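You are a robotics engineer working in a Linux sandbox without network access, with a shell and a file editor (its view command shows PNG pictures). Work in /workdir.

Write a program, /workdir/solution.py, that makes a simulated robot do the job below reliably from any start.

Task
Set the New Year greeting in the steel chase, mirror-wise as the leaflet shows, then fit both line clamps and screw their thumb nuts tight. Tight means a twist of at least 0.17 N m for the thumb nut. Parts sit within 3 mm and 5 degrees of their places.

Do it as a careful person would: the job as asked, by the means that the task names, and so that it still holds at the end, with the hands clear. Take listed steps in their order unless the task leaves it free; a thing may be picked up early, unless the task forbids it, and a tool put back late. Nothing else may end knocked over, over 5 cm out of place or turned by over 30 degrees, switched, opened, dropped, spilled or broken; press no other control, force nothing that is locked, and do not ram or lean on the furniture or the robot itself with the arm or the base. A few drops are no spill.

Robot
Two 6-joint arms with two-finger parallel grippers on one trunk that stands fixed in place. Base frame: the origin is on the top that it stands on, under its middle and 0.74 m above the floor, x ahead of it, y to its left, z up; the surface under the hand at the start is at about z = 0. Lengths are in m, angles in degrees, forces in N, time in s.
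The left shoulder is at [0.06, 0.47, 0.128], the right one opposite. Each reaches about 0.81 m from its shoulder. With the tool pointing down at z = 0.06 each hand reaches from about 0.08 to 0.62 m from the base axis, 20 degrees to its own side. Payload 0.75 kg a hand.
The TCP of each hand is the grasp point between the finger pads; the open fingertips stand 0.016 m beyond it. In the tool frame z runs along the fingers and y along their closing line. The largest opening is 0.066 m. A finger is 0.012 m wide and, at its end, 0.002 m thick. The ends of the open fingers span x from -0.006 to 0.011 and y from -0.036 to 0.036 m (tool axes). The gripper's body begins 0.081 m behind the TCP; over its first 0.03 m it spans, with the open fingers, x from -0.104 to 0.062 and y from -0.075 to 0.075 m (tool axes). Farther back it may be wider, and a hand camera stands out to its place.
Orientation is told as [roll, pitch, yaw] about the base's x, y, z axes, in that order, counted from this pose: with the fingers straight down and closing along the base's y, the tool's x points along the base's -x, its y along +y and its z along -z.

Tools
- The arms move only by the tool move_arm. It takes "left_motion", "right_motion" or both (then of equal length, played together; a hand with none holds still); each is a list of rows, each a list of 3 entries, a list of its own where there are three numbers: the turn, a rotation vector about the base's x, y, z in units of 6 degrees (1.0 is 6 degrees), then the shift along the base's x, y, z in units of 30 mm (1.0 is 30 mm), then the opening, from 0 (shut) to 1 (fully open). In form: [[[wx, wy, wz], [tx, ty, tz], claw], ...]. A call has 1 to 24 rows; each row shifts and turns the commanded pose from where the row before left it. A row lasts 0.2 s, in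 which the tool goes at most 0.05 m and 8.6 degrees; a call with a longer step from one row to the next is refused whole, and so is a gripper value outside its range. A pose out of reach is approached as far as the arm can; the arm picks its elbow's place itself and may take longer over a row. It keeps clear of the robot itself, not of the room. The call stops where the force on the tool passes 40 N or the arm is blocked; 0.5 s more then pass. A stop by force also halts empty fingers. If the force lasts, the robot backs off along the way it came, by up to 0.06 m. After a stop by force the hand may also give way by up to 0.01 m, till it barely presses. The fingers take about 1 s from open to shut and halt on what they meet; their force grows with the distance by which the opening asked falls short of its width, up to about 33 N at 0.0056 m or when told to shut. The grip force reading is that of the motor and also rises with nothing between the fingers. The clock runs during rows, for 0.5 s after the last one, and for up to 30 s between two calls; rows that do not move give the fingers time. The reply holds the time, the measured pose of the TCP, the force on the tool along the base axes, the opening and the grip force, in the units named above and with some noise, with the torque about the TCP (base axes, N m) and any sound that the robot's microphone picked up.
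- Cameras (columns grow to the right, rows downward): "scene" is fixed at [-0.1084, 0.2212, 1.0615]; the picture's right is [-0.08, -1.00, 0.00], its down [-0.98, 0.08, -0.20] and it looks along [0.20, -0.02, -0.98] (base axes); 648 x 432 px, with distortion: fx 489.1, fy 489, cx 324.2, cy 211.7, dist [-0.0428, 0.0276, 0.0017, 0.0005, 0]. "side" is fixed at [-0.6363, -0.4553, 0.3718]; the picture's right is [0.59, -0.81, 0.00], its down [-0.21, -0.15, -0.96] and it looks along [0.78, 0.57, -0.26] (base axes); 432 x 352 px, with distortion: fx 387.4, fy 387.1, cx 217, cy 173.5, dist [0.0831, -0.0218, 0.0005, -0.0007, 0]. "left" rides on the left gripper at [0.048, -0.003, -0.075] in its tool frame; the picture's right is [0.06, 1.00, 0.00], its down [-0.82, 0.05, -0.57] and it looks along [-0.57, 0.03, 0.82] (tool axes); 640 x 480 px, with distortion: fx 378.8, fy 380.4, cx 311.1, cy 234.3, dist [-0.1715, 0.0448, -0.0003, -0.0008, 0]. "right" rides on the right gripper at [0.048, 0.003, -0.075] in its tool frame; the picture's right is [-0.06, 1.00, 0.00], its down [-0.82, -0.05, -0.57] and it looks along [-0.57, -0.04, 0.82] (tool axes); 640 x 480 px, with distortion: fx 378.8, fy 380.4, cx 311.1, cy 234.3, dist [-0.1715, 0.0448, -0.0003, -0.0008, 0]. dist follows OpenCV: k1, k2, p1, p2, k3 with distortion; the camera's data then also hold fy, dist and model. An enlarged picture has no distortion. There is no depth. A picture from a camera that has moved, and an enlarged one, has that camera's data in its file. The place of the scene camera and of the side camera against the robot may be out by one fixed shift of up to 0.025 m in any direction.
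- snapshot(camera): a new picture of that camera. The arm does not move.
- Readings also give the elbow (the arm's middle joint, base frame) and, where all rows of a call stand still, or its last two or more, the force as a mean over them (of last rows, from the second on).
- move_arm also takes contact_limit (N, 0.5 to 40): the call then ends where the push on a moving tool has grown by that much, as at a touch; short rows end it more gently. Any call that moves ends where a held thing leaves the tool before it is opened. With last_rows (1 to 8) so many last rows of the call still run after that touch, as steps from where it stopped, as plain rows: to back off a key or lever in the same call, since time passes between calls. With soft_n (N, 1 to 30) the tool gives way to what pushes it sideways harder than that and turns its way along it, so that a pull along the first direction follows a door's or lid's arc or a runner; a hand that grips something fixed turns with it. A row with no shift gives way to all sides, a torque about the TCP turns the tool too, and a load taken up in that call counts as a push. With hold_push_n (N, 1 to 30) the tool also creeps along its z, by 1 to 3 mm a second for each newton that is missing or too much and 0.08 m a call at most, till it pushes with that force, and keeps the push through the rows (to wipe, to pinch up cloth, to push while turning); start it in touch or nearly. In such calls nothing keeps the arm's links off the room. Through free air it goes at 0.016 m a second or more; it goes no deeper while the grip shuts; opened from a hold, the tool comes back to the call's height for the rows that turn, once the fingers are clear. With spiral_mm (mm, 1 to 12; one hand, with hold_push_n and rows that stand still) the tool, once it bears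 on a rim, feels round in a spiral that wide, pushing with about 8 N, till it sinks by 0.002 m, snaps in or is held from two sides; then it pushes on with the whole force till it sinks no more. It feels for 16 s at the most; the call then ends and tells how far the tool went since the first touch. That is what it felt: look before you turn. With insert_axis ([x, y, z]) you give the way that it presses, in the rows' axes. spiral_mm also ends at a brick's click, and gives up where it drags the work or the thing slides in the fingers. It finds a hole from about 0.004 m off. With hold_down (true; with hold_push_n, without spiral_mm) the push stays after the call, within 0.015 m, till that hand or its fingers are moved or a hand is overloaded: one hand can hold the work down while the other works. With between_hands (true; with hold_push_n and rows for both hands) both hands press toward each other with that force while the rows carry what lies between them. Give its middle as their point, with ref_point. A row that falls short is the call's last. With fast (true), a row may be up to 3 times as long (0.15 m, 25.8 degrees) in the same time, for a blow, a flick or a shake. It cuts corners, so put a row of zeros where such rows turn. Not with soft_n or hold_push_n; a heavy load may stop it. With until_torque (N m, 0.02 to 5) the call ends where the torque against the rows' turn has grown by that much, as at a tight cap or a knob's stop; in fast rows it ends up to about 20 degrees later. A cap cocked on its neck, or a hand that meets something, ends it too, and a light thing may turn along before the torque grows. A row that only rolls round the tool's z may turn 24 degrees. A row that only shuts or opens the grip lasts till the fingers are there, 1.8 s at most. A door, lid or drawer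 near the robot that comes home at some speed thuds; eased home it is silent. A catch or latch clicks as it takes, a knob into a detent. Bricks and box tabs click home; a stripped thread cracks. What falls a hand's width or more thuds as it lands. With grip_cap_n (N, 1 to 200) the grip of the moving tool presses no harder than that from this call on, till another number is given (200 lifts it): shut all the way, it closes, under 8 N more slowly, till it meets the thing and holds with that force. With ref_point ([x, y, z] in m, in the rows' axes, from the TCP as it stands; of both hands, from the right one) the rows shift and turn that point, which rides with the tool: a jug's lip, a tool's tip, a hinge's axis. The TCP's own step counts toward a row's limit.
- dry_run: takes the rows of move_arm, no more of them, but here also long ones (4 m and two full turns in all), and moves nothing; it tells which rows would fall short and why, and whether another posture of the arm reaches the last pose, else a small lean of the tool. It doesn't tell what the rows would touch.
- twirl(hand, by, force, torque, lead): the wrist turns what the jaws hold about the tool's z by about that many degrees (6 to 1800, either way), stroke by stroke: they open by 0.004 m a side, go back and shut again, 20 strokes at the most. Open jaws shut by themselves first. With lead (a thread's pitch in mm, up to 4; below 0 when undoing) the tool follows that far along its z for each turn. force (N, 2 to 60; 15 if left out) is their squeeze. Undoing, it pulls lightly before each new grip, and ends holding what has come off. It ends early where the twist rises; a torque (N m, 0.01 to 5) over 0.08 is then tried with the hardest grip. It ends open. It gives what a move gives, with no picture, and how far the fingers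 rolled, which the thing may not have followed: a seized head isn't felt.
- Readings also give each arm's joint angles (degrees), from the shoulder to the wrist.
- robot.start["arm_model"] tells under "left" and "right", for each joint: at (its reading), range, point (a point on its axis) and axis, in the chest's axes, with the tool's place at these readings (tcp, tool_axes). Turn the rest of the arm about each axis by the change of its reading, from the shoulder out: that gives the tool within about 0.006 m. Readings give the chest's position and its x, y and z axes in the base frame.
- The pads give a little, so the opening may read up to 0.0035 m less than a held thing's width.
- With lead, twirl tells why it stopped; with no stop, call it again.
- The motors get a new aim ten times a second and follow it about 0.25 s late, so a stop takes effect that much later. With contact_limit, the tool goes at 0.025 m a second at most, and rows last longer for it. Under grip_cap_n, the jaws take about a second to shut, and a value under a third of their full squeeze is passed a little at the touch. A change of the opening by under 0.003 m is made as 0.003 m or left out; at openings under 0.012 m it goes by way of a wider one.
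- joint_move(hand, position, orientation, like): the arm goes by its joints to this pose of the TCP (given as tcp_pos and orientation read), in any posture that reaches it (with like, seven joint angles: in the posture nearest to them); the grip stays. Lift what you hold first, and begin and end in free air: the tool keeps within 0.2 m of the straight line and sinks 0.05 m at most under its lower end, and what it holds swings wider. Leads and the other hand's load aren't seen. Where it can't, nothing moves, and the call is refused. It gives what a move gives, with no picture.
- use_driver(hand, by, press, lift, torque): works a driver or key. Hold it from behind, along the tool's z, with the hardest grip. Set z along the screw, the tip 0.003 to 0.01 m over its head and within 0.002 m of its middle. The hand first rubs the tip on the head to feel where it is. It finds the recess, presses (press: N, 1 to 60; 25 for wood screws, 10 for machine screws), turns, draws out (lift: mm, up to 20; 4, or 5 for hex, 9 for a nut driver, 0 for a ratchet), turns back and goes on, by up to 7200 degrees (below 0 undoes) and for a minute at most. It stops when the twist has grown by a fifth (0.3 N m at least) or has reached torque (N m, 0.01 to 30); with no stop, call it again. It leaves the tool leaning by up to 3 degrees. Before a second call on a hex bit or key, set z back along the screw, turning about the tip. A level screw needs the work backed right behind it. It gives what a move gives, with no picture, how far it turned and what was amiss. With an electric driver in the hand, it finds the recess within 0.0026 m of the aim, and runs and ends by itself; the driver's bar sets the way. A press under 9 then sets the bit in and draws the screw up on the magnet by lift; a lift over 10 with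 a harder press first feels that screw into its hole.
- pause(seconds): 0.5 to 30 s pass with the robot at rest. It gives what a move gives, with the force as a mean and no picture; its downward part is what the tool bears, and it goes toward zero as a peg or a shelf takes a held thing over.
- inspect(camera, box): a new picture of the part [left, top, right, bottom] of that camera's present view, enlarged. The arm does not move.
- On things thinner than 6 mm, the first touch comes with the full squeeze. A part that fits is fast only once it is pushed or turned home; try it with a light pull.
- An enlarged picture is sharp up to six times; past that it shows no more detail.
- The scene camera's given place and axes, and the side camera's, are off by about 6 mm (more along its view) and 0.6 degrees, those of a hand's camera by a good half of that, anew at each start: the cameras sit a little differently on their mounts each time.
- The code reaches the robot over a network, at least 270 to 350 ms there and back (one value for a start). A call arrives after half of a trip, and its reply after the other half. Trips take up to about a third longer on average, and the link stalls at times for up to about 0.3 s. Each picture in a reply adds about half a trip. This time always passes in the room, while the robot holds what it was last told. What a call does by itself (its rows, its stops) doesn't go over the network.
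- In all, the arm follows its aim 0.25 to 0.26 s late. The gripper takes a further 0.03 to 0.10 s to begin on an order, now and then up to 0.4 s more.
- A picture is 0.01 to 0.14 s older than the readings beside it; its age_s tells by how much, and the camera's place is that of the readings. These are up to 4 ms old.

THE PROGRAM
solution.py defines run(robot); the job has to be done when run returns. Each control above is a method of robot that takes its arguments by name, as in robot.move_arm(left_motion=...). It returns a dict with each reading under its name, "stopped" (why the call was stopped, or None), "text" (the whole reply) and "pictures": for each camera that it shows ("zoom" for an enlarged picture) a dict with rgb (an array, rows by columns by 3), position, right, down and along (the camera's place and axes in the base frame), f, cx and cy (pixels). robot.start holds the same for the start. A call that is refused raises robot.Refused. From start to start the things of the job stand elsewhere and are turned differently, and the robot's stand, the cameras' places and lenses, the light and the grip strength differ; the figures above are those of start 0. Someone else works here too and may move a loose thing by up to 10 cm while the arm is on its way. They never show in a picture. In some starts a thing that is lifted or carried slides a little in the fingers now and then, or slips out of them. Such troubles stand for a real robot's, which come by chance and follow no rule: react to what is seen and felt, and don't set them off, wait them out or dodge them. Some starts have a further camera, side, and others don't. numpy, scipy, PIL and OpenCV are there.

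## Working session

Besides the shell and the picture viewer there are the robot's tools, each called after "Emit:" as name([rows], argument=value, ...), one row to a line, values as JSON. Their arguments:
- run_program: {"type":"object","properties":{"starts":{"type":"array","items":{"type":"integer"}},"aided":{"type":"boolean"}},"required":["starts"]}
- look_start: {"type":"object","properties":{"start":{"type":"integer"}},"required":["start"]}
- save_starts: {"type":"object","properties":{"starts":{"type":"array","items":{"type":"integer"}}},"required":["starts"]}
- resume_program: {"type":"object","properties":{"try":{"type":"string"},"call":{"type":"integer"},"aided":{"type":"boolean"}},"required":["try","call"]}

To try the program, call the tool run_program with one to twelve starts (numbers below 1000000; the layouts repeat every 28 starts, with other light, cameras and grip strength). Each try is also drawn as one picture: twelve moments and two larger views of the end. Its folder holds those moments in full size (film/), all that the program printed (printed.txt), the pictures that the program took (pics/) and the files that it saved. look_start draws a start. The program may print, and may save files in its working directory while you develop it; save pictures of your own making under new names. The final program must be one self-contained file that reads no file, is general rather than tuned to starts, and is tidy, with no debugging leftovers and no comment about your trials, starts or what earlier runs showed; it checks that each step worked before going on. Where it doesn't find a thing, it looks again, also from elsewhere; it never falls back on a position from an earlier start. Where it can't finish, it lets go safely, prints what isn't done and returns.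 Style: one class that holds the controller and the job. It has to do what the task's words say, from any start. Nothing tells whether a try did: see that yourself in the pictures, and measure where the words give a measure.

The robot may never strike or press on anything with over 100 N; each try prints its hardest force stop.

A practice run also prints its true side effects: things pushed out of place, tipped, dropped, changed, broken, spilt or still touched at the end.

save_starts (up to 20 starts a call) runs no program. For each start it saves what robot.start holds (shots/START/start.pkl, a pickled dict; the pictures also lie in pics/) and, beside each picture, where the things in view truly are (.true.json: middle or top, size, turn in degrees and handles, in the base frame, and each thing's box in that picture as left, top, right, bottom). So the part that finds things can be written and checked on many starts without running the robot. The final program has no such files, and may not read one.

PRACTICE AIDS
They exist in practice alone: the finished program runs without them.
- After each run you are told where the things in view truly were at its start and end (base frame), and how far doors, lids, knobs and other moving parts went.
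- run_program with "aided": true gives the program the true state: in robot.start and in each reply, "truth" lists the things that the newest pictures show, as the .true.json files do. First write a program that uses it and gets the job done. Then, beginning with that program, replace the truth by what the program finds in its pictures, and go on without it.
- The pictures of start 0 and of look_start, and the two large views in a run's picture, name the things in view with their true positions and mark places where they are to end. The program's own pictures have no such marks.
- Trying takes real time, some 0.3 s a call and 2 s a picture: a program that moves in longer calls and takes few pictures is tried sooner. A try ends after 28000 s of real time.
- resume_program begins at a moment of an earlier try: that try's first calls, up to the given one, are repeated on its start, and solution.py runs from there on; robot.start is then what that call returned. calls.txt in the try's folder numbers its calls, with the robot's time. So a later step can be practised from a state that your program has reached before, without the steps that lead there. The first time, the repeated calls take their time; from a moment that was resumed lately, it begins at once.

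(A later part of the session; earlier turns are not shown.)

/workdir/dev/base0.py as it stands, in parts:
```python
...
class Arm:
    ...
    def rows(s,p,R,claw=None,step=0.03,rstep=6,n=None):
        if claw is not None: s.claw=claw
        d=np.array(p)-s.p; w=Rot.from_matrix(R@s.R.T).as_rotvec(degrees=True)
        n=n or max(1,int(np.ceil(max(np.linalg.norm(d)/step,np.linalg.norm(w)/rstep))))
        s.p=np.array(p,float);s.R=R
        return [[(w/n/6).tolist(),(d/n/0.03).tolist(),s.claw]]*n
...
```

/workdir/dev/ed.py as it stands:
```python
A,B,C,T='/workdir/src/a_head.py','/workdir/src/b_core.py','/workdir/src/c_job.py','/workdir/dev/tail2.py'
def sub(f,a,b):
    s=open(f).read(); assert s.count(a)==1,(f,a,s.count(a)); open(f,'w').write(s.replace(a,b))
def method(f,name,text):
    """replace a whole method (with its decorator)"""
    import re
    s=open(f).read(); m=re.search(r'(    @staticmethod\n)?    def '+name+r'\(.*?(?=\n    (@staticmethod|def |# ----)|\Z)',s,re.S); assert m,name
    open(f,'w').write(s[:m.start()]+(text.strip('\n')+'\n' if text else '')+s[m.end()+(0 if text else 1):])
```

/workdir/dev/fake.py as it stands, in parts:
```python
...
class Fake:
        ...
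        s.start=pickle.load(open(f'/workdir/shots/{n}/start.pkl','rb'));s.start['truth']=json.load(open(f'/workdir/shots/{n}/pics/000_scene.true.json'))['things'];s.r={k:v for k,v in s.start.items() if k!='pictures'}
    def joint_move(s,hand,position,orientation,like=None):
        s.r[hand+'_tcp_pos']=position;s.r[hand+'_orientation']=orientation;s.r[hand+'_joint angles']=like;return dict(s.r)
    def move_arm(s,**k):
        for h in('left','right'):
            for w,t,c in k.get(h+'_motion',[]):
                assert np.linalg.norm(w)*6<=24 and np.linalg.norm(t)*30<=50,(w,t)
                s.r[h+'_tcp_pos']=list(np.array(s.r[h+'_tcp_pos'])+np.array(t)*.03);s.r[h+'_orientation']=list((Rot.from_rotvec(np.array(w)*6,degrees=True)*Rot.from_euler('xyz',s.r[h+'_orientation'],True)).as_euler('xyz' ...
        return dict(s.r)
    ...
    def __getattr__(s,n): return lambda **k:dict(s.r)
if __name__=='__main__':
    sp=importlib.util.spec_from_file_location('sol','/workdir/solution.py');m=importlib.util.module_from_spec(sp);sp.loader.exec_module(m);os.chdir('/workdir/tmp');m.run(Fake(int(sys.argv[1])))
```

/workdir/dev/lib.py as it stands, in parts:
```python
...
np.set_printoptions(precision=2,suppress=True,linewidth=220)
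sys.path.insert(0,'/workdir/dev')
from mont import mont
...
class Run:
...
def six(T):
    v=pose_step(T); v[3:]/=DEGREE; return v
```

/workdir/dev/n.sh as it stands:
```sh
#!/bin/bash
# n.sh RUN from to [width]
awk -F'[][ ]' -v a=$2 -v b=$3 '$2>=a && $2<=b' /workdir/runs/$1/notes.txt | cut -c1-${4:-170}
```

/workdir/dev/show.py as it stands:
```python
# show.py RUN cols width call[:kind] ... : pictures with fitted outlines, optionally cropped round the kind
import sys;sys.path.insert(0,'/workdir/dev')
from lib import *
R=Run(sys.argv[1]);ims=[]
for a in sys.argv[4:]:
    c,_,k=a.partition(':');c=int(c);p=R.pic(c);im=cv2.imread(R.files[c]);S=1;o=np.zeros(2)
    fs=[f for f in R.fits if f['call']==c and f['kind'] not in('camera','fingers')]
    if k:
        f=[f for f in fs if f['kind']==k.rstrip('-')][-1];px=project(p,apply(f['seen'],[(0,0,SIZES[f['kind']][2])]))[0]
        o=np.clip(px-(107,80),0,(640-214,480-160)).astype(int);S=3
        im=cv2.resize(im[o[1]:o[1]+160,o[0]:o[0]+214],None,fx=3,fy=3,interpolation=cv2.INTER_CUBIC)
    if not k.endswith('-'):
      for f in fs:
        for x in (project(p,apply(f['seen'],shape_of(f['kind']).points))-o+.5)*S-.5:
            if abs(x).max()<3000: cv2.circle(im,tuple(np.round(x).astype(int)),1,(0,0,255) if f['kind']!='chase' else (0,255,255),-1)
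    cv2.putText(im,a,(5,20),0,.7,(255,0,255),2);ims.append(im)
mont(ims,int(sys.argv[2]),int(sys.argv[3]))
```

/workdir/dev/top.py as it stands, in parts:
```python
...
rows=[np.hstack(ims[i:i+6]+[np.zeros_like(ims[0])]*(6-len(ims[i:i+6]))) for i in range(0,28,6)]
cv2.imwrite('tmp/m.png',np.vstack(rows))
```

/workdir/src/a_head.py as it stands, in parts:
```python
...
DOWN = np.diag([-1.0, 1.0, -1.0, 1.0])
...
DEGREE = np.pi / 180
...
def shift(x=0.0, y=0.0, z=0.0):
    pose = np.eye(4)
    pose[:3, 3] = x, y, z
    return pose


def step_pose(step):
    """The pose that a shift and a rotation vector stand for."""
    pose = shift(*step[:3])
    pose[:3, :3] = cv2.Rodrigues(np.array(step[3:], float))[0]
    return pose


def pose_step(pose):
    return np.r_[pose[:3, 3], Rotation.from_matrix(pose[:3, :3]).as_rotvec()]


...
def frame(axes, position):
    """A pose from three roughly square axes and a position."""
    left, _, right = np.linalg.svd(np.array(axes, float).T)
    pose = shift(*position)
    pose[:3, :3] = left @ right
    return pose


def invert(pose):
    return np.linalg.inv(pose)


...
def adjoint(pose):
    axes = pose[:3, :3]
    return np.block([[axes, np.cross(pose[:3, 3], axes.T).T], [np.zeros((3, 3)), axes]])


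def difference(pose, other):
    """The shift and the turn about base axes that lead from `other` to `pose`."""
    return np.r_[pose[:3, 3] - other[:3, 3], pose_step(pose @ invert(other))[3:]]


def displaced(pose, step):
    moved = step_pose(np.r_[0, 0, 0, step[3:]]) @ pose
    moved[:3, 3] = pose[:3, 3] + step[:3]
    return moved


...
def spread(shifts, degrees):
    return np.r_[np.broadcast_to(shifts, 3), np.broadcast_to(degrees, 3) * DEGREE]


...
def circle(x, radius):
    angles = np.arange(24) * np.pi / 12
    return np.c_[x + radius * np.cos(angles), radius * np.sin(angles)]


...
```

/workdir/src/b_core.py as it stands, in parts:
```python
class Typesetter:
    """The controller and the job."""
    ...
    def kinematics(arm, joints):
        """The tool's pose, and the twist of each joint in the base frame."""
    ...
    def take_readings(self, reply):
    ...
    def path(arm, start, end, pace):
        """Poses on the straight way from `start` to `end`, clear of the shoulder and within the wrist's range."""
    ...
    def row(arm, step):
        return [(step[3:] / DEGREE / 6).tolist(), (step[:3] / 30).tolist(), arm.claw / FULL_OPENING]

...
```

```bash
cd /workdir && for s in 0 1 4 6; do echo == $s; grep -E "PLACED|TRUTH" runs/019_start$s/notes.txt | sed -E 's/.*PLACED ([^ ]+) \[ *([^ ]+) +([^ ]+).*/\1:\2,\3/' | tr '\n' ' ' | cut -c1-600; echo; done; grep -hE "sunk|above" runs/019_start[46]/notes.txt | grep -v "sunk/1 " | awk '{ if ($3 ~ /sunk/) print prev "\n" $0; prev=$0 }' | cut -c1-150
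```

```text
== 0
space:0.3,-0.5 H:0.1,0.1 A:0.6,0.3 P:-0.1,-0.3 P:-0.3,0.2 Y:-0.1,0.2 space:0.4,0.3 star:-0.2,-0.2 [694 1070s] TRUTH space:0.6/0/0 H:0.5/0/0 A:0.7/0/0 P:0.6/0/0 P:0.5/0/0 Y:0.5/0/0 space:0.6/0/0 star:0.8/1/0 7:267.3/30/90 2:272.5/18/0 0:336.0/2/0 2:253.4/2/0 star:77.8/1/0 clamp:177.1/162/0 clamp:181.1/2/0 

== 1
space:0.1,0.2 H:0.2,0.3 A:0.1,0.1 P:0.6,0.3 P:0.6,0.1 Y:-0.8,-0.2 space:0.2,-0. star:-0.4,-0.2 7:0.3,-0.3 2:0.3,-0.2 0:0.7,-0.2 2:-0.3,-0.2 star:0.,-0.2 [632 872s] TRUTH space:0.9/0/0 H:1.2/0/0 A:0.7/0/0 P:0.7/0/0 P:0.5/0/0 Y:0.7/0/0 space:1.2/0/0 star:1.5/0/0 7:1.2/0/0 2:0.9/0/0 0:0.9/0/0 2:1.0/0/0 star:1.0/0/0 clamp:222.3/126/0 clamp:176.2/34/0 

== 4
space:-0.1,0.2 H:0.4,-0.2 A:-0.1,-0.1 P:0.6,-0.2 P:0.6,-0.2 Y:0.2,-0.2 space:-3.7,0.2 space:0.,0.1 star:-0.1,0.4 7:0.2,0.3 2:-0.2,0.4 0:1.6,0.2 2:0.1,0.3 star:1.1,0.3 clamp:0.8,-0.3 clamp:0.3,-0.2 [844 1229s] TRUTH space:0.6/0/0 H:0.6/1/0 A:0.8/1/0 P:0.6/1/0 P:0.8/0/0 Y:0.8/0/0 space:0.6/0/0 star:0.9/0/0 7:1.1/0/0 2:0.7/0/0 0:1.4/0/0 2:1.4/0/0 star:1.0/0/0 clamp:0.4/0/0 clamp:1.4/0/0 

== 6
space:-0.1,0.4 H:0.1,-0.3 A:-0.3,0.2 P:-0.,0.3 P:0.4,-0.3 Y:-0.3,0.2 space:0.1,-0.3 star:-0.5,-0.2 7:0.8,0.1 2:-0.6,0.1 0:-0.3,0.2 2:-0.5,-0.1 star:0.2,0.3 clamp:-0.6,-0.3 clamp:0.5,-0.1 [821 1216s] TRUTH space:0.8/1/0 H:1.2/1/0 A:1.2/1/0 P:1.1/1/0 P:1.4/1/0 Y:1.0/1/0 space:1.0/1/0 star:0.7/0/0 7:0.9/0/0 2:0.7/0/0 0:0.7/0/0 2:0.7/0/0 star:0.7/1/0 clamp:0.6/1/0 clamp:0.6/1/0 

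[299 388s]   above [-35.3 -21.6  19.1   0.1  -0.1   0.1] err [-1.  -0.7  0.1] F [ 1.2 -0.2  2.9] op 17.0
[308 404s]   sunk/9 [-31.8 -22.5  15.4  -0.1  -1.1   1.7] err [2.1 0.5 8.5] F [-1.1  2.  15.6] op 17.0
[315 411s]   above [-33.7 -21.8  20.9  -0.   -0.2   0.1] err [ 0.6 -0.8  1.9] F [ 5.1 -2.2  0.7] op 17.0
[324 426s]   sunk/9 [-34.3 -20.9  10.5  -0.4  -0.8   1.3] err [-0.2 -1.7  3.6] F [-2.7 -0.5 -1.8] op 17.0
[489 644s]   above [-74.3  20.4  32.7  -0.2  -0.2 179.9] err [-0.6 -0.6 -0.3] F [ 1.8 -1.1  3.3] op 17.3
[491 647s]   sunk/2 [-73.7  21.5  19.1   0.6  -0.1 180. ] err [-1.9  0.5 -1.8] F [-4.5  0.   2.1] op 17.3
[515 678s]   above [ 72.8 -21.3  33.    0.    0.1  -0.1] err [-0.9 -0.3  0. ] F [-1.8  3.7  3.3] op 17.3
[535 707s]   sunk/20 [ 71.5 -18.3  28.8   0.6   0.7   0.1] err [-5.2 -1.3  7.8] F [-4.8  5.  18.6] op 17.3
[542 714s]   above [ 74.5 -23.   31.6  -0.   -0.1  -0.1] err [ 0.8 -2.  -1.4] F [ 0.2  0.7 -1.7] op 17.3
[562 744s]   sunk/20 [ 73.3 -15.2  29.1   1.3   0.5  -0.1] err [-3.5  1.6  8.1] F [-3.6  4.3  3.1] op 17.3
[569 751s]   above [ 73.  -20.8  39.1   0.6   0.5  -0. ] err [-0.5 -0.   6.1] F [-1.6  3.4  2.7] op 17.3
[579 765s]   sunk/10 [ 74.7 -21.5  22.9   0.3   0.1  -0.1] err [1.5 2.7 1.8] F [-1.1  3.5  3.2] op 17.3
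[579 765s]   sunk/10 [ 74.7 -21.5  22.9   0.3   0.1  -0.1] err [1.5 2.7 1.8] F [-1.1  3.5  3.2] op 17.3
[589 781s]   sunk/9 [ 73.7 -21.   12.4   0.5  -0.    0.7] err [-0.   1.8  4.4] F [-2.3  5.  12.8] op 17.3
[242 340s]   above [-46.6  21.4  13.1  -0.1  -0.5   0.1] err [ 2.6  0.5 -6. ] F [ 0.6 -0.8 -0.4] op 17.2
[251 355s]   sunk/9 [-51.6  21.7  12.7  -0.1   1.    1.6] err [-1.6 -1.2  5.7] F [ 4.1 -1.7 -0.1] op 17.2
[383 538s]   above [ 25.3 -19.6  18.1   0.    0.   -0.5] err [ 0.3  1.4 -0.9] F [-2.4  0.1  3.3] op 17.2
[392 554s]   sunk/9 [ 21.5 -19.7  14.7   0.    1.2   1.8] err [-3.  -0.7  7.8] F [ 4.7 -1.8 14.3] op 17.2
[505 722s]   above [ 73.6 -20.9  32.    0.    0.1  -0.2] err [-0.   0.1 -1. ] F [-2.4 -0.8  4.2] op 17.5
[525 753s]   sunk/20 [ 71.2 -20.1  28.7  -0.1   1.3   0.1] err [-5.4 -2.8  7.7] F [-11.2  -1.8  16.5] op 17.5
[532 760s]   above [ 73.8 -20.6  35.    0.2   0.2   0.3] err [0.2 0.3 1.9] F [0.7 0.3 2.1] op 17.5
[535 765s]   sunk/3 [ 74.8 -21.7  25.3   0.2   0.5  -0.2] err [ 0.1 -2.6  4.3] F [ 3.1 -0.   7.3] op 17.5
[535 765s]   sunk/3 [ 74.8 -21.7  25.3   0.2   0.5  -0.2] err [ 0.1 -2.6  4.3] F [ 3.1 -0.   7.3] op 17.5
[545 781s]   sunk/9 [ 72.6 -21.3  11.    0.5   0.7   1.1] err [-0.9  1.6  3. ] F [3.1 1.1 4.7] op 17.5
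```

```bash
cd /workdir && cat > dev/lagfit.py <<'EOF'
import sys;sys.path.insert(0,'/workdir/dev')
from lib import *
def series(run):
    R=Run(run);st=int(run.split('start')[1])%28
    job=Typesetter(Record(start=pickle.load(open(f'shots/{st}/start.pkl','rb'))));out={0:[],1:[]};known={0:False,1:False};prev={}
    for n,(name,kw,r) in sorted(R.log.items()):
        if name not in('move_arm','joint_move') or not isinstance(r,dict): continue
        job.take_readings(r)
        for i,arm in enumerate(job.arms):
            last=None
            if name=='joint_move' and kw['hand']==arm.name:
                arm.aim=shift(*np.array(kw['position'])*1e3);arm.aim[:3,:3]=Rotation.from_euler('xyz',kw['orientation'],True).as_matrix();arm.aim=arm.aim@DOWN;known[i]=True
            elif name=='move_arm' and arm.name+'_motion' in kw:
                for w,t,c in kw[arm.name+'_motion']: arm.aim=displaced(arm.aim,np.r_[np.array(t)*30,np.array(w)*6*DEGREE])
                if r['stopped']: known[i]=False
            else: continue
            P,tw=job.kinematics(arm,arm.joints);Jm=adjoint(shift(*-P[:3,3]))@tw
            if known[i] and i in prev:
                lag=np.linalg.solve(Jm,difference(arm.aim,arm.reading))/DEGREE
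                d=difference(arm.reading,prev[i][0]);mv=np.linalg.solve(Jm,d)/DEGREE if np.linalg.norm(d[:3])<40 and np.linalg.norm(d[3:])<.2 else (arm.joints-prev[i][1])/DEGREE
                out[i].append(np.r_[n,arm.reading[2,3],np.hypot(*(arm.reading[:2,3]-arm.shoulder[:2])),len(kw.get(arm.name+'_motion',[])),lag,mv,arm.opening,r['time_s']])
            prev[i]=(arm.reading,arm.joints)
    return {k:np.array(v) for k,v in out.items()}
if __name__=='__main__':
    ims=[]
    for run in sys.argv[1:]:
        S=series(run)
        for i in(0,1):
            X=S[i];X=X[(X[:,1]>48)&(X[:,3]>0)];row=[]
            for j in range(6):
                im=np.full((220,260,3),255,np.uint8);cv2.line(im,(130,0),(130,220),(200,200,200));
                for g in np.arange(-2,2.1,.5):cv2.line(im,(0,int(110-g*55)),(260,int(110-g*55)),(200,200,200) if g else (100,100,100))
                for x in X:
                    u=np.arcsinh(x[10+j]/.1)*18;c=np.clip((x[2]-150)/400,0,1)
                    cv2.circle(im,(int(130+u),int(110-x[4+j]*55)),2,(255*(1-c),0,255*c),-1)
                cv2.putText(im,f'{run[4:]} {"LR"[i]} j{j+1}',(3,14),0,.45,(0,0,0));row.append(im)
            ims.append(np.hstack(row))
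    cv2.imwrite('tmp/m.png',np.vstack(ims))
EOF
python dev/lagfit.py 019_start1 019_start4 019_start6
```

```text
(no output)
```

View /workdir/tmp/m.png

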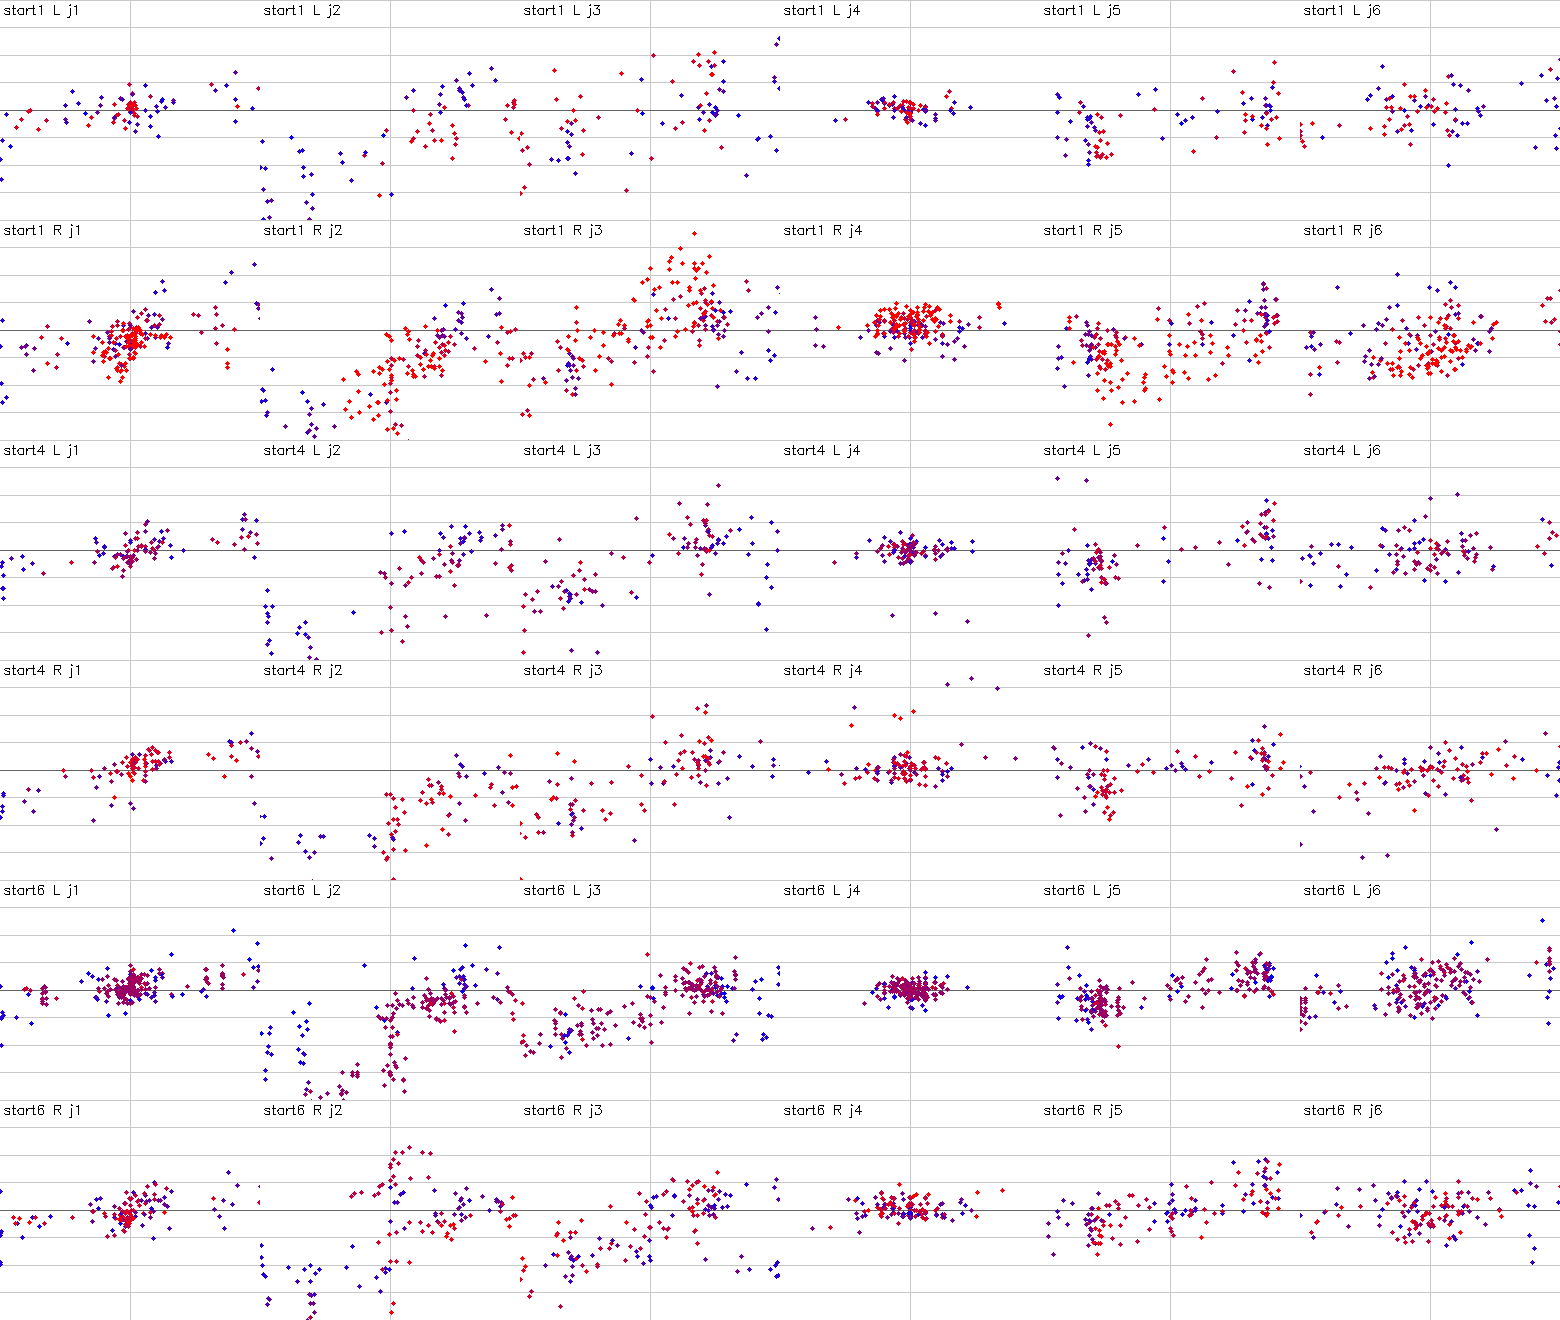

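```bash
cd /workdir && python - <<'EOF'
exec(open('dev/ed.py').read())
sub('dev/lagfit.py',"lag,mv,arm.opening,r['time_s']])","lag,mv,arm.opening,r['time_s'],Jm.T@np.r_[np.array(r[arm.name+'_ft_force'])/1e3,r[arm.name+'_ft_torque']],name=='joint_move'])")
EOF
cat > dev/lag2.py <<'EOF'
import sys;sys.path.insert(0,'/workdir/dev')
from lagfit import *
S=series(sys.argv[1])[int(sys.argv[2])]
for x in S:
    if int(sys.argv[3])<=x[0]<=int(sys.argv[4]):
        f=lambda v,p=2:' '.join(f'{a:6.{p}f}' for a in v)
        print(f'{x[0]:4.0f} z{x[1]:4.0f} r{x[2]:4.0f} n{x[3]:2.0f} | mv',f(x[10:16],1),'| lag',f(x[4:10]),'| tau',f(x[18:24]))
EOF
python dev/lag2.py 019_start6 1 330 402
```

```text
 346 z  84 r 241 n12 | mv  102.7   12.4   12.3   -0.6  -25.9   14.7 | lag  -0.21  -0.01  -1.09  -0.10  -0.04  -0.95 | tau  -0.11   0.69   2.74   0.14   1.53   0.04
 347 z  67 r 248 n 3 | mv   -0.0    2.6    1.1   -0.0   -4.7   -0.8 | lag  -0.18  -0.08   0.00  -0.06  -0.07  -0.12 | tau   0.16  -0.93  -1.41   0.22  -0.06   0.08
 349 z  52 r 247 n 2 | mv   -0.1    2.3    1.3   -0.1   -3.2    0.3 | lag  -0.09   0.04  -0.01   0.11  -0.17  -0.06 | tau   0.07  -1.04  -1.15  -0.11   0.17  -0.05
 351 z  36 r 247 n 2 | mv    0.0    2.3    1.3    0.3   -3.7    0.0 | lag  -0.10   0.44   0.01   0.01  -0.37  -0.17 | tau   0.28  -1.02  -1.37   0.07  -0.06  -0.00
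 353 z  36 r 247 n 1 | mv    0.0    0.1    0.0   -0.0   -0.2    0.0 | lag  -0.11   0.31  -0.02   0.02  -0.21  -0.20 | tau  -0.21  -1.45  -1.59  -0.16   0.08   0.03
 354 z  73 r 241 n 4 | mv    0.0   -4.3   -4.1   -0.0   10.3   -0.2 | lag  -0.11  -1.29  -1.30  -0.09   0.91  -0.04 | tau   0.12   1.63   1.94   0.16  -0.09   0.00
 355 z  75 r 515 n12 | mv  -32.7   48.4  -70.1   -0.3   20.9  -25.2 | lag  -0.14  -0.11  -1.27   0.04   0.35  -0.21 | tau   0.11   1.90   4.38   0.14   2.79   0.03
 356 z  61 r 519 n 2 | mv    0.0    1.2    0.4   -0.0   -2.2   -0.0 | lag  -0.15  -0.42   0.37   0.06  -0.48  -0.17 | tau   0.07  -1.83  -1.81  -0.10  -0.52  -0.02
 358 z  49 r 518 n 1 | mv   -0.0    0.1    2.1   -0.1   -2.8    0.1 | lag  -0.25  -0.96   0.68   0.14  -0.80  -0.26 | tau  -0.58  -1.67  -1.97  -0.23  -0.75   0.00
 360 z  44 r 518 n 1 | mv   -0.0   -0.1    1.3   -0.0   -1.6   -0.0 | lag  -0.31  -0.94   0.07   0.16  -0.39  -0.32 | tau   0.15  -1.52  -2.13   0.05  -0.95   0.01
 361 z  40 r 520 n 4 | mv   -0.2    0.1    0.5    0.3   -1.6   -0.3 | lag  -0.20  -0.41   0.13  -0.11  -0.32  -0.17 | tau   0.21  -1.45  -1.12   0.00  -0.13   0.03
 362 z  36 r 522 n 2 | mv   -0.0    1.0   -1.1    0.1    0.5   -0.1 | lag  -0.15  -0.42  -0.77  -0.20   0.09  -0.06 | tau   0.05   2.00   4.85   0.15   3.02   0.02
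 363 z  36 r 524 n 1 | mv    0.0    0.4   -0.9    0.0    0.5    0.1 | lag  -0.15  -0.39  -0.73  -0.21   0.02  -0.12 | tau  -0.35   1.71   4.48   0.01   2.91  -0.02
 364 z  36 r 525 n 1 | mv    0.0    0.0   -0.1   -0.2   -0.0   -0.0 | lag  -0.17  -0.41  -0.64  -0.00   0.05  -0.11 | tau  -0.20   1.80   4.55   0.12   2.91  -0.03
 365 z  50 r 522 n 3 | mv   -0.0    0.2   -2.9    0.1    4.7   -0.3 | lag  -0.14  -2.28  -0.89  -0.08   0.28   0.17 | tau   0.03   2.66   2.26   0.16   0.52   0.05
 368 z  61 r 522 n 2 | mv    0.0   -0.2   -1.7   -0.2    2.2    0.1 | lag  -0.16  -2.74  -1.12   0.10   0.68   0.07 | tau  -0.33   2.85   1.71  -0.02  -0.07  -0.00
 369 z  85 r 282 n 8 | mv    9.0  -45.9   63.8   -0.2  -18.8    2.4 | lag   0.18  -1.73   0.19   0.10   0.17   0.01 | tau   0.05  -0.20  -2.85  -0.13  -1.54  -0.00
 370 z  73 r 282 n 3 | mv    0.2    0.6    2.2   -0.0   -4.1    0.2 | lag  -0.03  -0.07   0.19   0.19  -0.21  -0.22 | tau  -0.09  -1.32  -1.72  -0.02  -0.13   0.06
 372 z  53 r 280 n 3 | mv    0.1    2.5    1.8    0.3   -3.7   -0.3 | lag   0.18   0.17   0.03   0.11   0.03   0.26 | tau  -0.06  -1.08  -1.35  -0.16  -0.02  -0.04
 374 z  35 r 279 n 2 | mv    0.4    2.6    1.1   -0.2   -3.1    0.8 | lag   0.08   0.27   0.02   0.25  -0.22  -0.09 | tau  -0.21  -1.30  -1.46  -0.11  -0.03   0.03
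 376 z  34 r 279 n 1 | mv    0.1    0.2   -0.0   -0.0   -0.1    0.1 | lag  -0.01   0.06   0.04   0.26  -0.13  -0.18 | tau  -0.30  -1.59  -1.40  -0.22   0.15  -0.01
 377 z  73 r 274 n 4 | mv   -0.2   -4.0   -4.2    0.3   10.0   -0.5 | lag   0.21  -1.56  -0.87  -0.13   0.45   0.29 | tau   0.02   1.89   1.55   0.03  -0.38   0.01
 378 z  76 r 500 n 9 | mv   -9.3   38.9  -57.8   -0.1   18.0   -2.4 | lag  -0.14  -0.15  -1.10   0.07   0.20   0.07 | tau   0.01   1.45   3.79   0.05   2.32  -0.00
 379 z  60 r 504 n 3 | mv   -0.1    1.5    0.5    0.1   -2.6   -0.1 | lag  -0.09  -0.54   0.45   0.02  -0.47   0.14 | tau   0.11  -1.81  -1.61  -0.09  -0.30  -0.02
 381 z  51 r 503 n 1 | mv    0.0   -0.0    1.8   -0.2   -2.3    0.0 | lag  -0.19  -0.44   0.27   0.01  -0.60   0.23 | tau  -0.08  -1.96  -1.64  -0.06  -0.25  -0.01
 383 z  45 r 504 n 1 | mv   -0.2    0.3    0.7   -0.1   -1.5    0.5 | lag  -0.01  -0.44   0.11   0.04  -0.33  -0.15 | tau   0.03  -1.67  -1.45   0.03  -0.28  -0.03
 384 z  42 r 507 n 4 | mv    0.1    0.2    0.4   -0.1   -1.3   -0.1 | lag   0.04   0.17   0.60   0.17  -0.72  -0.36 | tau  -0.21  -9.20  -6.33  -0.32  -0.67   0.07
 385 z  41 r 507 n 2 | mv    0.0   -0.1    0.2    0.0   -0.3   -0.1 | lag   0.27   0.25   0.46   0.16  -0.44  -0.05 | tau  -0.69  -6.49  -4.27  -0.42  -0.29   0.04
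 386 z  41 r 507 n 4 | mv    0.0    0.1   -0.1   -0.0    0.1   -0.3 | lag  -0.19   0.23   0.49   0.17  -0.54  -0.20 | tau   0.26  -6.66  -4.08  -0.14  -0.08   0.09
 387 z  41 r 507 n 5 | mv    0.0   -0.0    0.1   -0.1   -0.1    0.3 | lag   0.40   0.19   0.55   0.26  -0.47   0.15 | tau  -0.63  -6.59  -4.43  -0.44  -0.35   0.02
 388 z  41 r 507 n 6 | mv   -0.1    0.0   -0.0    0.2   -0.0   -0.5 | lag  -0.33   0.29   0.39   0.07  -0.38  -0.12 | tau   0.76  -7.45  -5.01  -0.00  -0.49   0.02
 389 z  41 r 507 n 5 | mv    0.1   -0.1    0.1   -0.2   -0.2   -1.0 | lag   0.20   0.28   0.39   0.28  -0.29  -0.46 | tau  -0.58  -4.93  -1.67  -0.29   0.86   0.07
 390 z  42 r 508 n 4 | mv   -0.1    0.0   -0.1    0.1   -0.0    2.7 | lag  -0.15   0.31   0.36   0.16  -0.18   0.41 | tau   0.47  -6.49  -2.94  -0.09   0.64  -0.05
 391 z  42 r 508 n 4 | mv   -0.1   -0.0    0.1    0.2   -0.1    0.2 | lag   0.39   0.30   0.39  -0.06  -0.13   0.62 | tau  -0.95  -4.22  -0.27  -0.46   1.59  -0.03
 392 z  41 r 508 n 4 | mv    0.1    0.0   -0.0    0.0    0.1   -3.5 | lag  -0.12   0.32   0.33  -0.03  -0.16  -0.39 | tau   0.67  -6.91  -2.72   0.15   0.88   0.08
 393 z  61 r 501 n 4 | mv    0.0    0.2   -4.1   -0.0    7.5   -0.5 | lag  -0.13  -2.82  -0.42  -0.05   0.15   0.12 | tau  -0.24   3.16   2.38  -0.01   0.29   0.02
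 394 z  63 r 502 n 1 | mv    0.1    0.0   -0.5   -0.2    0.4    2.3 | lag  -0.04  -2.86   0.06   0.09  -0.24  -0.00 | tau  -0.24   2.86   2.00   0.07   0.12   0.01
 395 z  54 r 504 n 3 | mv   -0.0    0.0    1.7    0.0   -3.1    0.1 | lag  -0.02  -1.70   0.41   0.08  -0.34  -0.11 | tau  -0.14  -0.76  -2.68  -0.24  -1.68  -0.03
 397 z  45 r 503 n 1 | mv   -0.0    0.0    1.8    0.1   -2.1   -0.1 | lag   0.00  -2.39   0.64   0.07  -0.69   0.00 | tau   0.05  -1.05  -3.57  -0.15  -2.25  -0.02
 399 z  39 r 502 n 1 | mv    0.1   -0.1    1.2   -0.0   -1.8    0.1 | lag  -0.03  -2.83   0.70   0.06  -0.71  -0.07 | tau   0.27  -0.16  -3.52  -0.06  -2.60  -0.01
 400 z  33 r 504 n 5 | mv   -0.0   -0.2    1.5    0.1   -2.6    0.0 | lag  -0.03  -2.01   0.51  -0.06  -0.52  -0.10 | tau   0.51  -2.32  -4.10   0.07  -2.00  -0.01
 401 z  36 r 506 n 2 | mv   -0.0    0.0   -0.6    0.0    0.1   -0.1 | lag   0.04  -1.10  -0.70  -0.08   0.17  -0.01 | tau   0.22   2.34   3.74   0.14   1.76  -0.03
 402 z  40 r 509 n 1 | mv    0.0   -0.0   -0.8    0.0    0.4   -0.0 | lag   0.03  -0.78  -0.48  -0.11   0.03   0.01 | tau   0.29   1.51   3.85   0.19   2.24  -0.04
```

```bash
cd /workdir && cat > dev/creep.py <<'EOF'
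import sys;sys.path.insert(0,'/workdir/dev')
from lib import *
run=sys.argv[1];R=Run(run);st=int(run.split('start')[1])%28
job=Typesetter(Record(start=pickle.load(open(f'shots/{st}/start.pkl','rb'))));rows=[];last=None
for n,(name,kw,r) in sorted(R.log.items()):
    if name in('move_arm','joint_move') and isinstance(r,dict): job.take_readings(r);last=(n,kw)
    if name=='snapshot' and kw['camera']==sys.argv[2]:
        arm=job.arms[kw['camera']=='right'];d=json.load(open(R.files[n][:-4]+'.json'))
        P=frame([d['right'],d['down'],d['along']],np.array(d['position'])*1e3);m=last[1].get(arm.name+'_motion',[[[0]*3,[0]*3]])
        rows.append((n,len(m),m[-1][1][2]*30,arm.reading,P,d.get('age_s')))
M=[six(invert(r[3])@r[4]) for r in rows];mount=step_pose(np.median([pose_step(invert(r[3])@r[4]) for r in rows],0))
print(d.keys(),d['position'],d['right'],R.log[n][2].keys())
for r in rows[20:50]:
    print(r[0],r[1],round(r[2],1),difference(r[4]@invert(mount),r[3])/spread(1,1),r[5])
E=np.array([difference(r[4]@invert(mount),r[3])/spread(1,1) for r in rows]);print('sd',E.std(0))
EOF
python dev/creep.py 019_start6 right
```

```text
dict_keys(['position', 'right', 'down', 'along', 'f', 'cx', 'cy', 'fy', 'dist', 'model', 'age_s']) [0.1446, -0.0766, 0.1178] [-0.986, 0.1483, -0.0764] dict_keys(['stopped', 'taken'])
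257 2 -6.2 [-0.1  -0.05 -0.11 -0.02 -0.03 -0.06] 0.076
265 3 10.7 [-0.06 -0.03  0.58 -0.    0.01  0.01] 0.09
298 3 -6.8 [-0.02  0.28 -0.02  0.06 -0.02 -0.04] 0.085
300 3 -8.5 [ 0.13  0.03 -0.32 -0.01  0.02  0.03] 0.109
302 2 -9.7 [-0.34  0.1  -0.66 -0.06 -0.08 -0.05] 0.079
307 3 -6.8 [ 0.05  0.08 -0.32  0.03  0.01 -0.03] 0.106
309 1 -9.1 [-0.04 -0.03 -0.33  0.02  0.03  0.04] 0.094
316 3 10.7 [ 0.03 -0.05  1.1   0.04  0.05  0.03] 0.103
348 3 -7.0 [ 0.35 -0.25 -0.21  0.05  0.05  0.04] 0.1
350 2 -8.0 [-0.15  0.05 -0.28 -0.01  0.01  0.01] 0.104
352 2 -8.5 [ 0.11 -0.01 -0.41  0.03  0.03  0.01] 0.108
357 2 -9.6 [ 0.   -0.05 -0.47  0.    0.02  0.  ] 0.088
359 1 -8.5 [-0.2  -0.55 -1.17  0.01  0.06  0.02] 0.079
366 3 10.7 [ 0.1  -0.1   0.29 -0.   -0.04 -0.01] 0.108
371 3 -7.0 [-0.04  0.11 -0.01 -0.01 -0.03 -0.04] 0.087
373 3 -6.8 [ 0.1   0.3  -0.17 -0.   -0.04 -0.01] 0.1
375 2 -8.9 [ 0.09  0.13 -0.16  0.01  0.01  0.03] 0.078
380 3 -6.9 [-0.14 -0.14  0.19 -0.04 -0.01 -0.04] 0.105
382 1 -8.9 [ 0.31  0.11 -0.39 -0.06  0.02 -0.04] 0.076
396 3 -6.9 [ 0.17 -0.1  -0.05  0.01  0.01  0.03] 0.089
398 1 -4.4 [-0.16  0.53  0.    0.14 -0.07  0.02] 0.107
405 3 10.7 [ 0.33  0.48  1.31  0.02 -0.01  0.03] 0.08
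410 3 -6.8 [ 0.02  0.05 -0.49 -0.09 -0.04  0.16] 0.089
415 2 0.0 [ 0.02  0.05  0.2  -0.03 -0.04 -0.  ] 0.105
419 2 0.0 [-0.02  0.13  0.33 -0.01 -0.06 -0.04] 0.101
423 2 0.0 [ 0.26  0.01 -0.04  0.04 -0.06  0.03] 0.088
427 2 0.0 [ 0.1  -0.03 -0.03 -0.02 -0.06 -0.03] 0.107
431 2 0.0 [-0.19  0.3   0.52  0.04 -0.03 -0.02] 0.108
435 2 0.0 [ 0.08 -0.    0.35  0.02 -0.01 -0.05] 0.087
439 2 0.0 [-0.05  0.17  0.07  0.04  0.04  0.03] 0.08
sd [0.18 0.21 0.45 0.04 0.04 0.04]
```

```bash
cd /workdir && python dev/show.py 019_start1 3 600 418 421 439 && cp tmp/m.png tmp/m1.png && python dev/show.py 019_start6 3 600 504 650 651 && python -c "
import cv2,numpy as np
cv2.imwrite('tmp/m.png',np.vstack([cv2.imread('tmp/m1.png'),cv2.imread('tmp/m.png')]))"; dev/n.sh 019_start6 560 680 | grep -v TEXT | head -50; dev/n.sh 019_start6 400 416
```

```text
[560 802s]   picked [0.1 0.  0.3] op 24.1 N 22.2
[564 808s]    track nut held OK sh 0.99 vis 0.88 like 1.00 surp 0.3 [-0.1  0.  -0.1 -0.1 -0.2 -0. ]
[564 808s]    track chase  OK sh 1.00 vis 0.35 like 1.00 surp 0.6 [ 0.5  0.2 -0.2  0.  -0.   0.1]
[566 810s]    track nut held OK sh 0.97 vis 0.88 like 1.00 surp 0.1 [ 0.   0.  -0.  -0.  -0.1 -0. ]
[566 810s]    track chase  OK sh 0.98 vis 0.34 like 1.00 surp 1.0 [-0.1  0.5  0.3  0.  -0.   0.1]
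[567 812s]   above [-85.9  20.5  33.5   0.   -0.2  34.1] err [ 0.  -0.5  0.5] F [1.5 0.3 3.6] op 24.1
[568 813s]   sunk/1 [-85.7  20.7  25.7  -0.1   0.   34.4] err [ 0.3 -0.3  1.7] F [-1.3  0.2  5.5] op 24.1
[569 813s]    track nut held OK sh 0.99 vis 0.88 like 1.00 surp 0.3 [ 0.2  0.  -0.4 -0.  -0.1 -0. ]
[569 813s]    track chase  OK sh 0.82 vis 0.38 like 1.00 surp 1.1 [-0.1 -0.8 -0.1  0.  -0.  -0.1]
[570 818s]   roll False j -156.0 T 0.1 op 24.1
[575 828s]    track chase  OK sh 0.82 vis 0.18 like 1.00 surp 0.7 [ 0.4  0.3  0.2 -0.   0.1  0. ]
[575 828s]    track nut  OK sh 0.92 vis 1.00 like 1.00 surp 1.0 [-0.1  0.2 -1.1 -0.5  0.3 -0. ]
[578 832s]   arrive [-0.4 -1.   0.8] calls 3
[579 834s]   NUT [-86.   21.1  25.4] chase [192.8  44.  -98.3]
[580 839s]   roll False j -157.0 T -0.01 op 23.4
[585 849s]    track chase  OK sh 0.81 vis 0.18 like 1.00 surp 0.7 [-0.2 -0.  -0.2  0.   0.1  0.1]
[585 849s]    track nut  OK sh 0.88 vis 1.00 like 1.00 surp 0.5 [-0.2  0.1 -0.6 -0.1  0.2 -0. ]
[588 853s]   arrive [-0.3 -0.5 -1.2] calls 3
[589 855s]   NUT [-86.   21.1  24.4] chase [192.9  44.1 -98.3]
[590 861s]   roll False j -157.0 T 0.01 op 23.8
[595 871s]    track chase  OK sh 0.78 vis 0.18 like 1.00 surp 0.5 [ 0.1 -0.1 -0.1  0.   0.1 -0. ]
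[595 871s]    track nut  OK sh 0.92 vis 1.00 like 1.00 surp 0.8 [-0.4  0.2 -1.1 -0.   0.1  0. ]
[598 875s]   arrive [ 0.6 -0.2 -0.4] calls 3
[599 876s]   NUT [-86.1  21.1  23.2] chase [192.8  44.  -98.3]
[600 884s]   roll False j -156.0 T 0.03 op 23.8
[605 893s]    track chase  OK sh 0.85 vis 0.17 like 1.00 surp 0.7 [-0.2  0.1 -0.3  0.   0.1  0. ]
[605 893s]    track nut  OK sh 0.93 vis 1.00 like 1.00 surp 0.6 [-0.4  0.1 -0.6 -0.1  0.1  0. ]
[606 895s]   arrive [-0.2  0.1 -1. ] calls 1
[607 896s]   NUT [-86.2  21.   22.3] chase [192.9  44.1 -98.2]
[608 903s]   roll False j -156.0 T 0.01 op 23.4
[613 913s]    track chase  OK sh 0.81 vis 0.17 like 1.00 surp 0.9 [ 0.3  0.1  0.4 -0.   0.  -0. ]
[613 913s]    track nut  OK sh 0.96 vis 1.00 like 1.00 surp 0.5 [-0.3  0.1 -0.4 -0.   0.1  0. ]
[614 915s]   arrive [-0.1 -0.  -1.1] calls 1
[615 916s]   NUT [-86.2  21.   21.5] chase [193.   43.8 -98.3]
[616 924s]   roll False j -157.0 T -0.02 op 23.8
[621 933s]    track chase  OK sh 0.78 vis 0.21 like 1.00 surp 0.9 [-0.1 -0.5  0.4 -0.1  0.  -0.1]
[621 933s]    track nut  OK sh 0.91 vis 1.00 like 1.00 surp 0.6 [-0.3  0.2 -0.4 -0.1  0.1  0. ]
[622 935s]   arrive [ 0.6 -0.3 -1. ] calls 1
[623 936s]   NUT [-86.3  21.   20.6] chase [192.7  43.9 -98.4]
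[624 944s]   roll False j -157.0 T -0.03 op 23.8
[629 954s]    track chase  OK sh 0.86 vis 0.17 like 1.00 surp 0.7 [-0.2  0.4 -0.2  0.   0.1  0.1]
[629 954s]    track nut  OK sh 0.90 vis 1.00 like 1.00 surp 0.6 [-0.4  0.1 -0.9 -0.   0.1  0. ]
[630 955s]   arrive [ 0.5 -0.5 -1.5] calls 1
[631 957s]   NUT [-86.3  21.   19.5] chase [193.   44.  -98.3]
[632 959s] STOP stopped in row 8 (left hand): the torque grew by the amount asked; the commanded pose is n
[632 959s]   roll True j 70.0 T -0.13 op 23.4
[637 964s]    track chase  FAIL sh 1.00 vis 0.08 like 1.00 surp 0.3 [-0.2 -0.2 -0.  -0.   0.  -0. ]
[637 964s]    track chase  FAIL sh 0.12 vis 0.14 like 1.00 surp 1.7 [-25.5 -35.5  -0.   -0.    0.    9.4]
[642 971s]    fingers True [ 52.4  -3.9 -82.5]
[642 971s]    track chase  OK sh 1.00 vis 0.74 like 1.00 surp 0.7 [-0.2  0.4 -0.5  0.   0.  -0.1]
[400 564s]   sunk/1 [ 24.1 -21.3   6.9  -0.    0.7  -0.1] err [-0.6 -0.3 -0.1] F [-11.7  -0.2   3.1] op 17.2
[402 566s]   release [ 18.5 -21.   13.1  -0.    1.5  -0.1] err [ 0.6 -0.   5.7] F [12.4 -1.3 -1.3] op 17.2
[405 569s]    track chase  OK sh 0.98 vis 0.46 like 1.00 surp 2.5 [-0.1 -0.2 -1.3 -0.   0.  -0. ]
[405 569s]    track 2  OK sh 0.94 vis 1.00 like 0.97 surp 1.2 [ 0.  -0.  -2.1  0.   0.  -0.5]
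[405 569s]   PLACED 2 [-0.5 -0.1 -0.1  0.  -0.  -0.4] chase [193.   44.  -98.5]
[405 569s] STEP 12 star
[406 569s]  plan right star cost 0.0 head 180 tilt 0 [  24. -186.]
[410 575s]    spot [  23.9 -189.5] 16 
[410 575s]    spot [  23.9 -189.5] 110 V:0.83@-26,-188,7/-91
[410 575s] SETBACK the star is not where it was
[411 580s] STEP 12 star
[415 584s]    spot [  20. -180.] 90 R:0.82@23,-242,7/-92Traceback (most recent call last):
  File "/workdir/dev/show.py", line 6, in <module>
    c,_,k=a.partition(':');c=int(c);p=R.pic(c);im=cv2.imread(R.files[c]);S=1;o=np.zeros(2)
                                      ~~~~~^^^
  File "/workdir/dev/lib.py", line 16, in pic
    def pic(s,call): return Typesetter.as_picture(load_pic(s.files[call]))
                                                           ~~~~~~~^^^^^^
KeyError: 650
```

```bash
cd /workdir && python dev/show.py 019_start6 3 600 504 637 410 && python -c "
import cv2,numpy as np
cv2.imwrite('tmp/m.png',np.vstack([cv2.imread('tmp/m1.png'),cv2.imread('tmp/m.png')]))"; grep -E "WRING|arrive|roll|SETB" runs/019_start4/notes.txt | awk -F'[][ ]' '$2>620' | cut -c1-200 | tail -32
```

```text
[678 926s]   arrive [-1.3  0.2  0.7] calls 3
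[680 932s]   roll False j -158.0 T 0.01 op 23.5
[688 946s]   arrive [ 0.5 -0.2  0. ] calls 3
[690 954s]   roll False j -158.0 T 0.05 op 24.0
[698 966s]   arrive [ 0.  -0.3 -1.2] calls 3
[700 975s]   roll False j -158.0 T 0.06 op 23.2
[708 988s]   arrive [-0.5  0.1  0.1] calls 3
[710 993s]   roll True j 78.0 T -0.2 op 23.8
[716 999s]   arrive [1.  0.8 0.4] calls 1
[718 1002s]   WRING 0.39 0.39/23.5
[729 1018s]   arrive [0.4 0.9 0.3] calls 1
[741 1034s]   roll False j 159.0 T 0.05 op 23.8
[752 1052s] SETBACK the fingers do not get into place
[752 1052s]   arrive [-1.7  1.2 -2.7] calls 6
[758 1059s]   arrive [ 0.9  0.8 -1.6] calls 1
[760 1065s]   roll False j 159.0 T 0.1 op 23.8
[766 1076s]   arrive [-0.1 -0.6 -0.5] calls 1
[768 1085s]   roll False j 159.0 T 0.03 op 23.2
[774 1096s]   arrive [-0.1 -0.1 -1.4] calls 1
[776 1103s]   roll False j 159.0 T 0.04 op 23.8
[784 1117s]   arrive [-0.9 -0.6 -0. ] calls 3
[786 1124s]   roll False j 159.0 T 0.07 op 23.5
[796 1140s]   arrive [-0.4  0.8 -0.5] calls 5
[798 1148s]   roll False j 160.0 T 0.09 op 24.0
[808 1164s]   arrive [ 0.4 -0.4 -0.7] calls 5
[810 1172s]   roll False j 159.0 T 0.09 op 23.5
[816 1182s]   arrive [ 0.4 -0.2 -1. ] calls 1
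[818 1189s]   roll False j 159.0 T 0.01 op 23.8
[824 1199s]   arrive [-0.2  0.6 -1.2] calls 1
[826 1203s]   roll True j -94.0 T -0.26 op 23.5
[832 1210s]   arrive [-0.9  0.3 -1. ] calls 1
[839 1221s]   WRING 0.38 0.27/24.0 0.16/23.8 0.15/23.5 0.17/23.5 0.26/23.2 0.38/23.5
```

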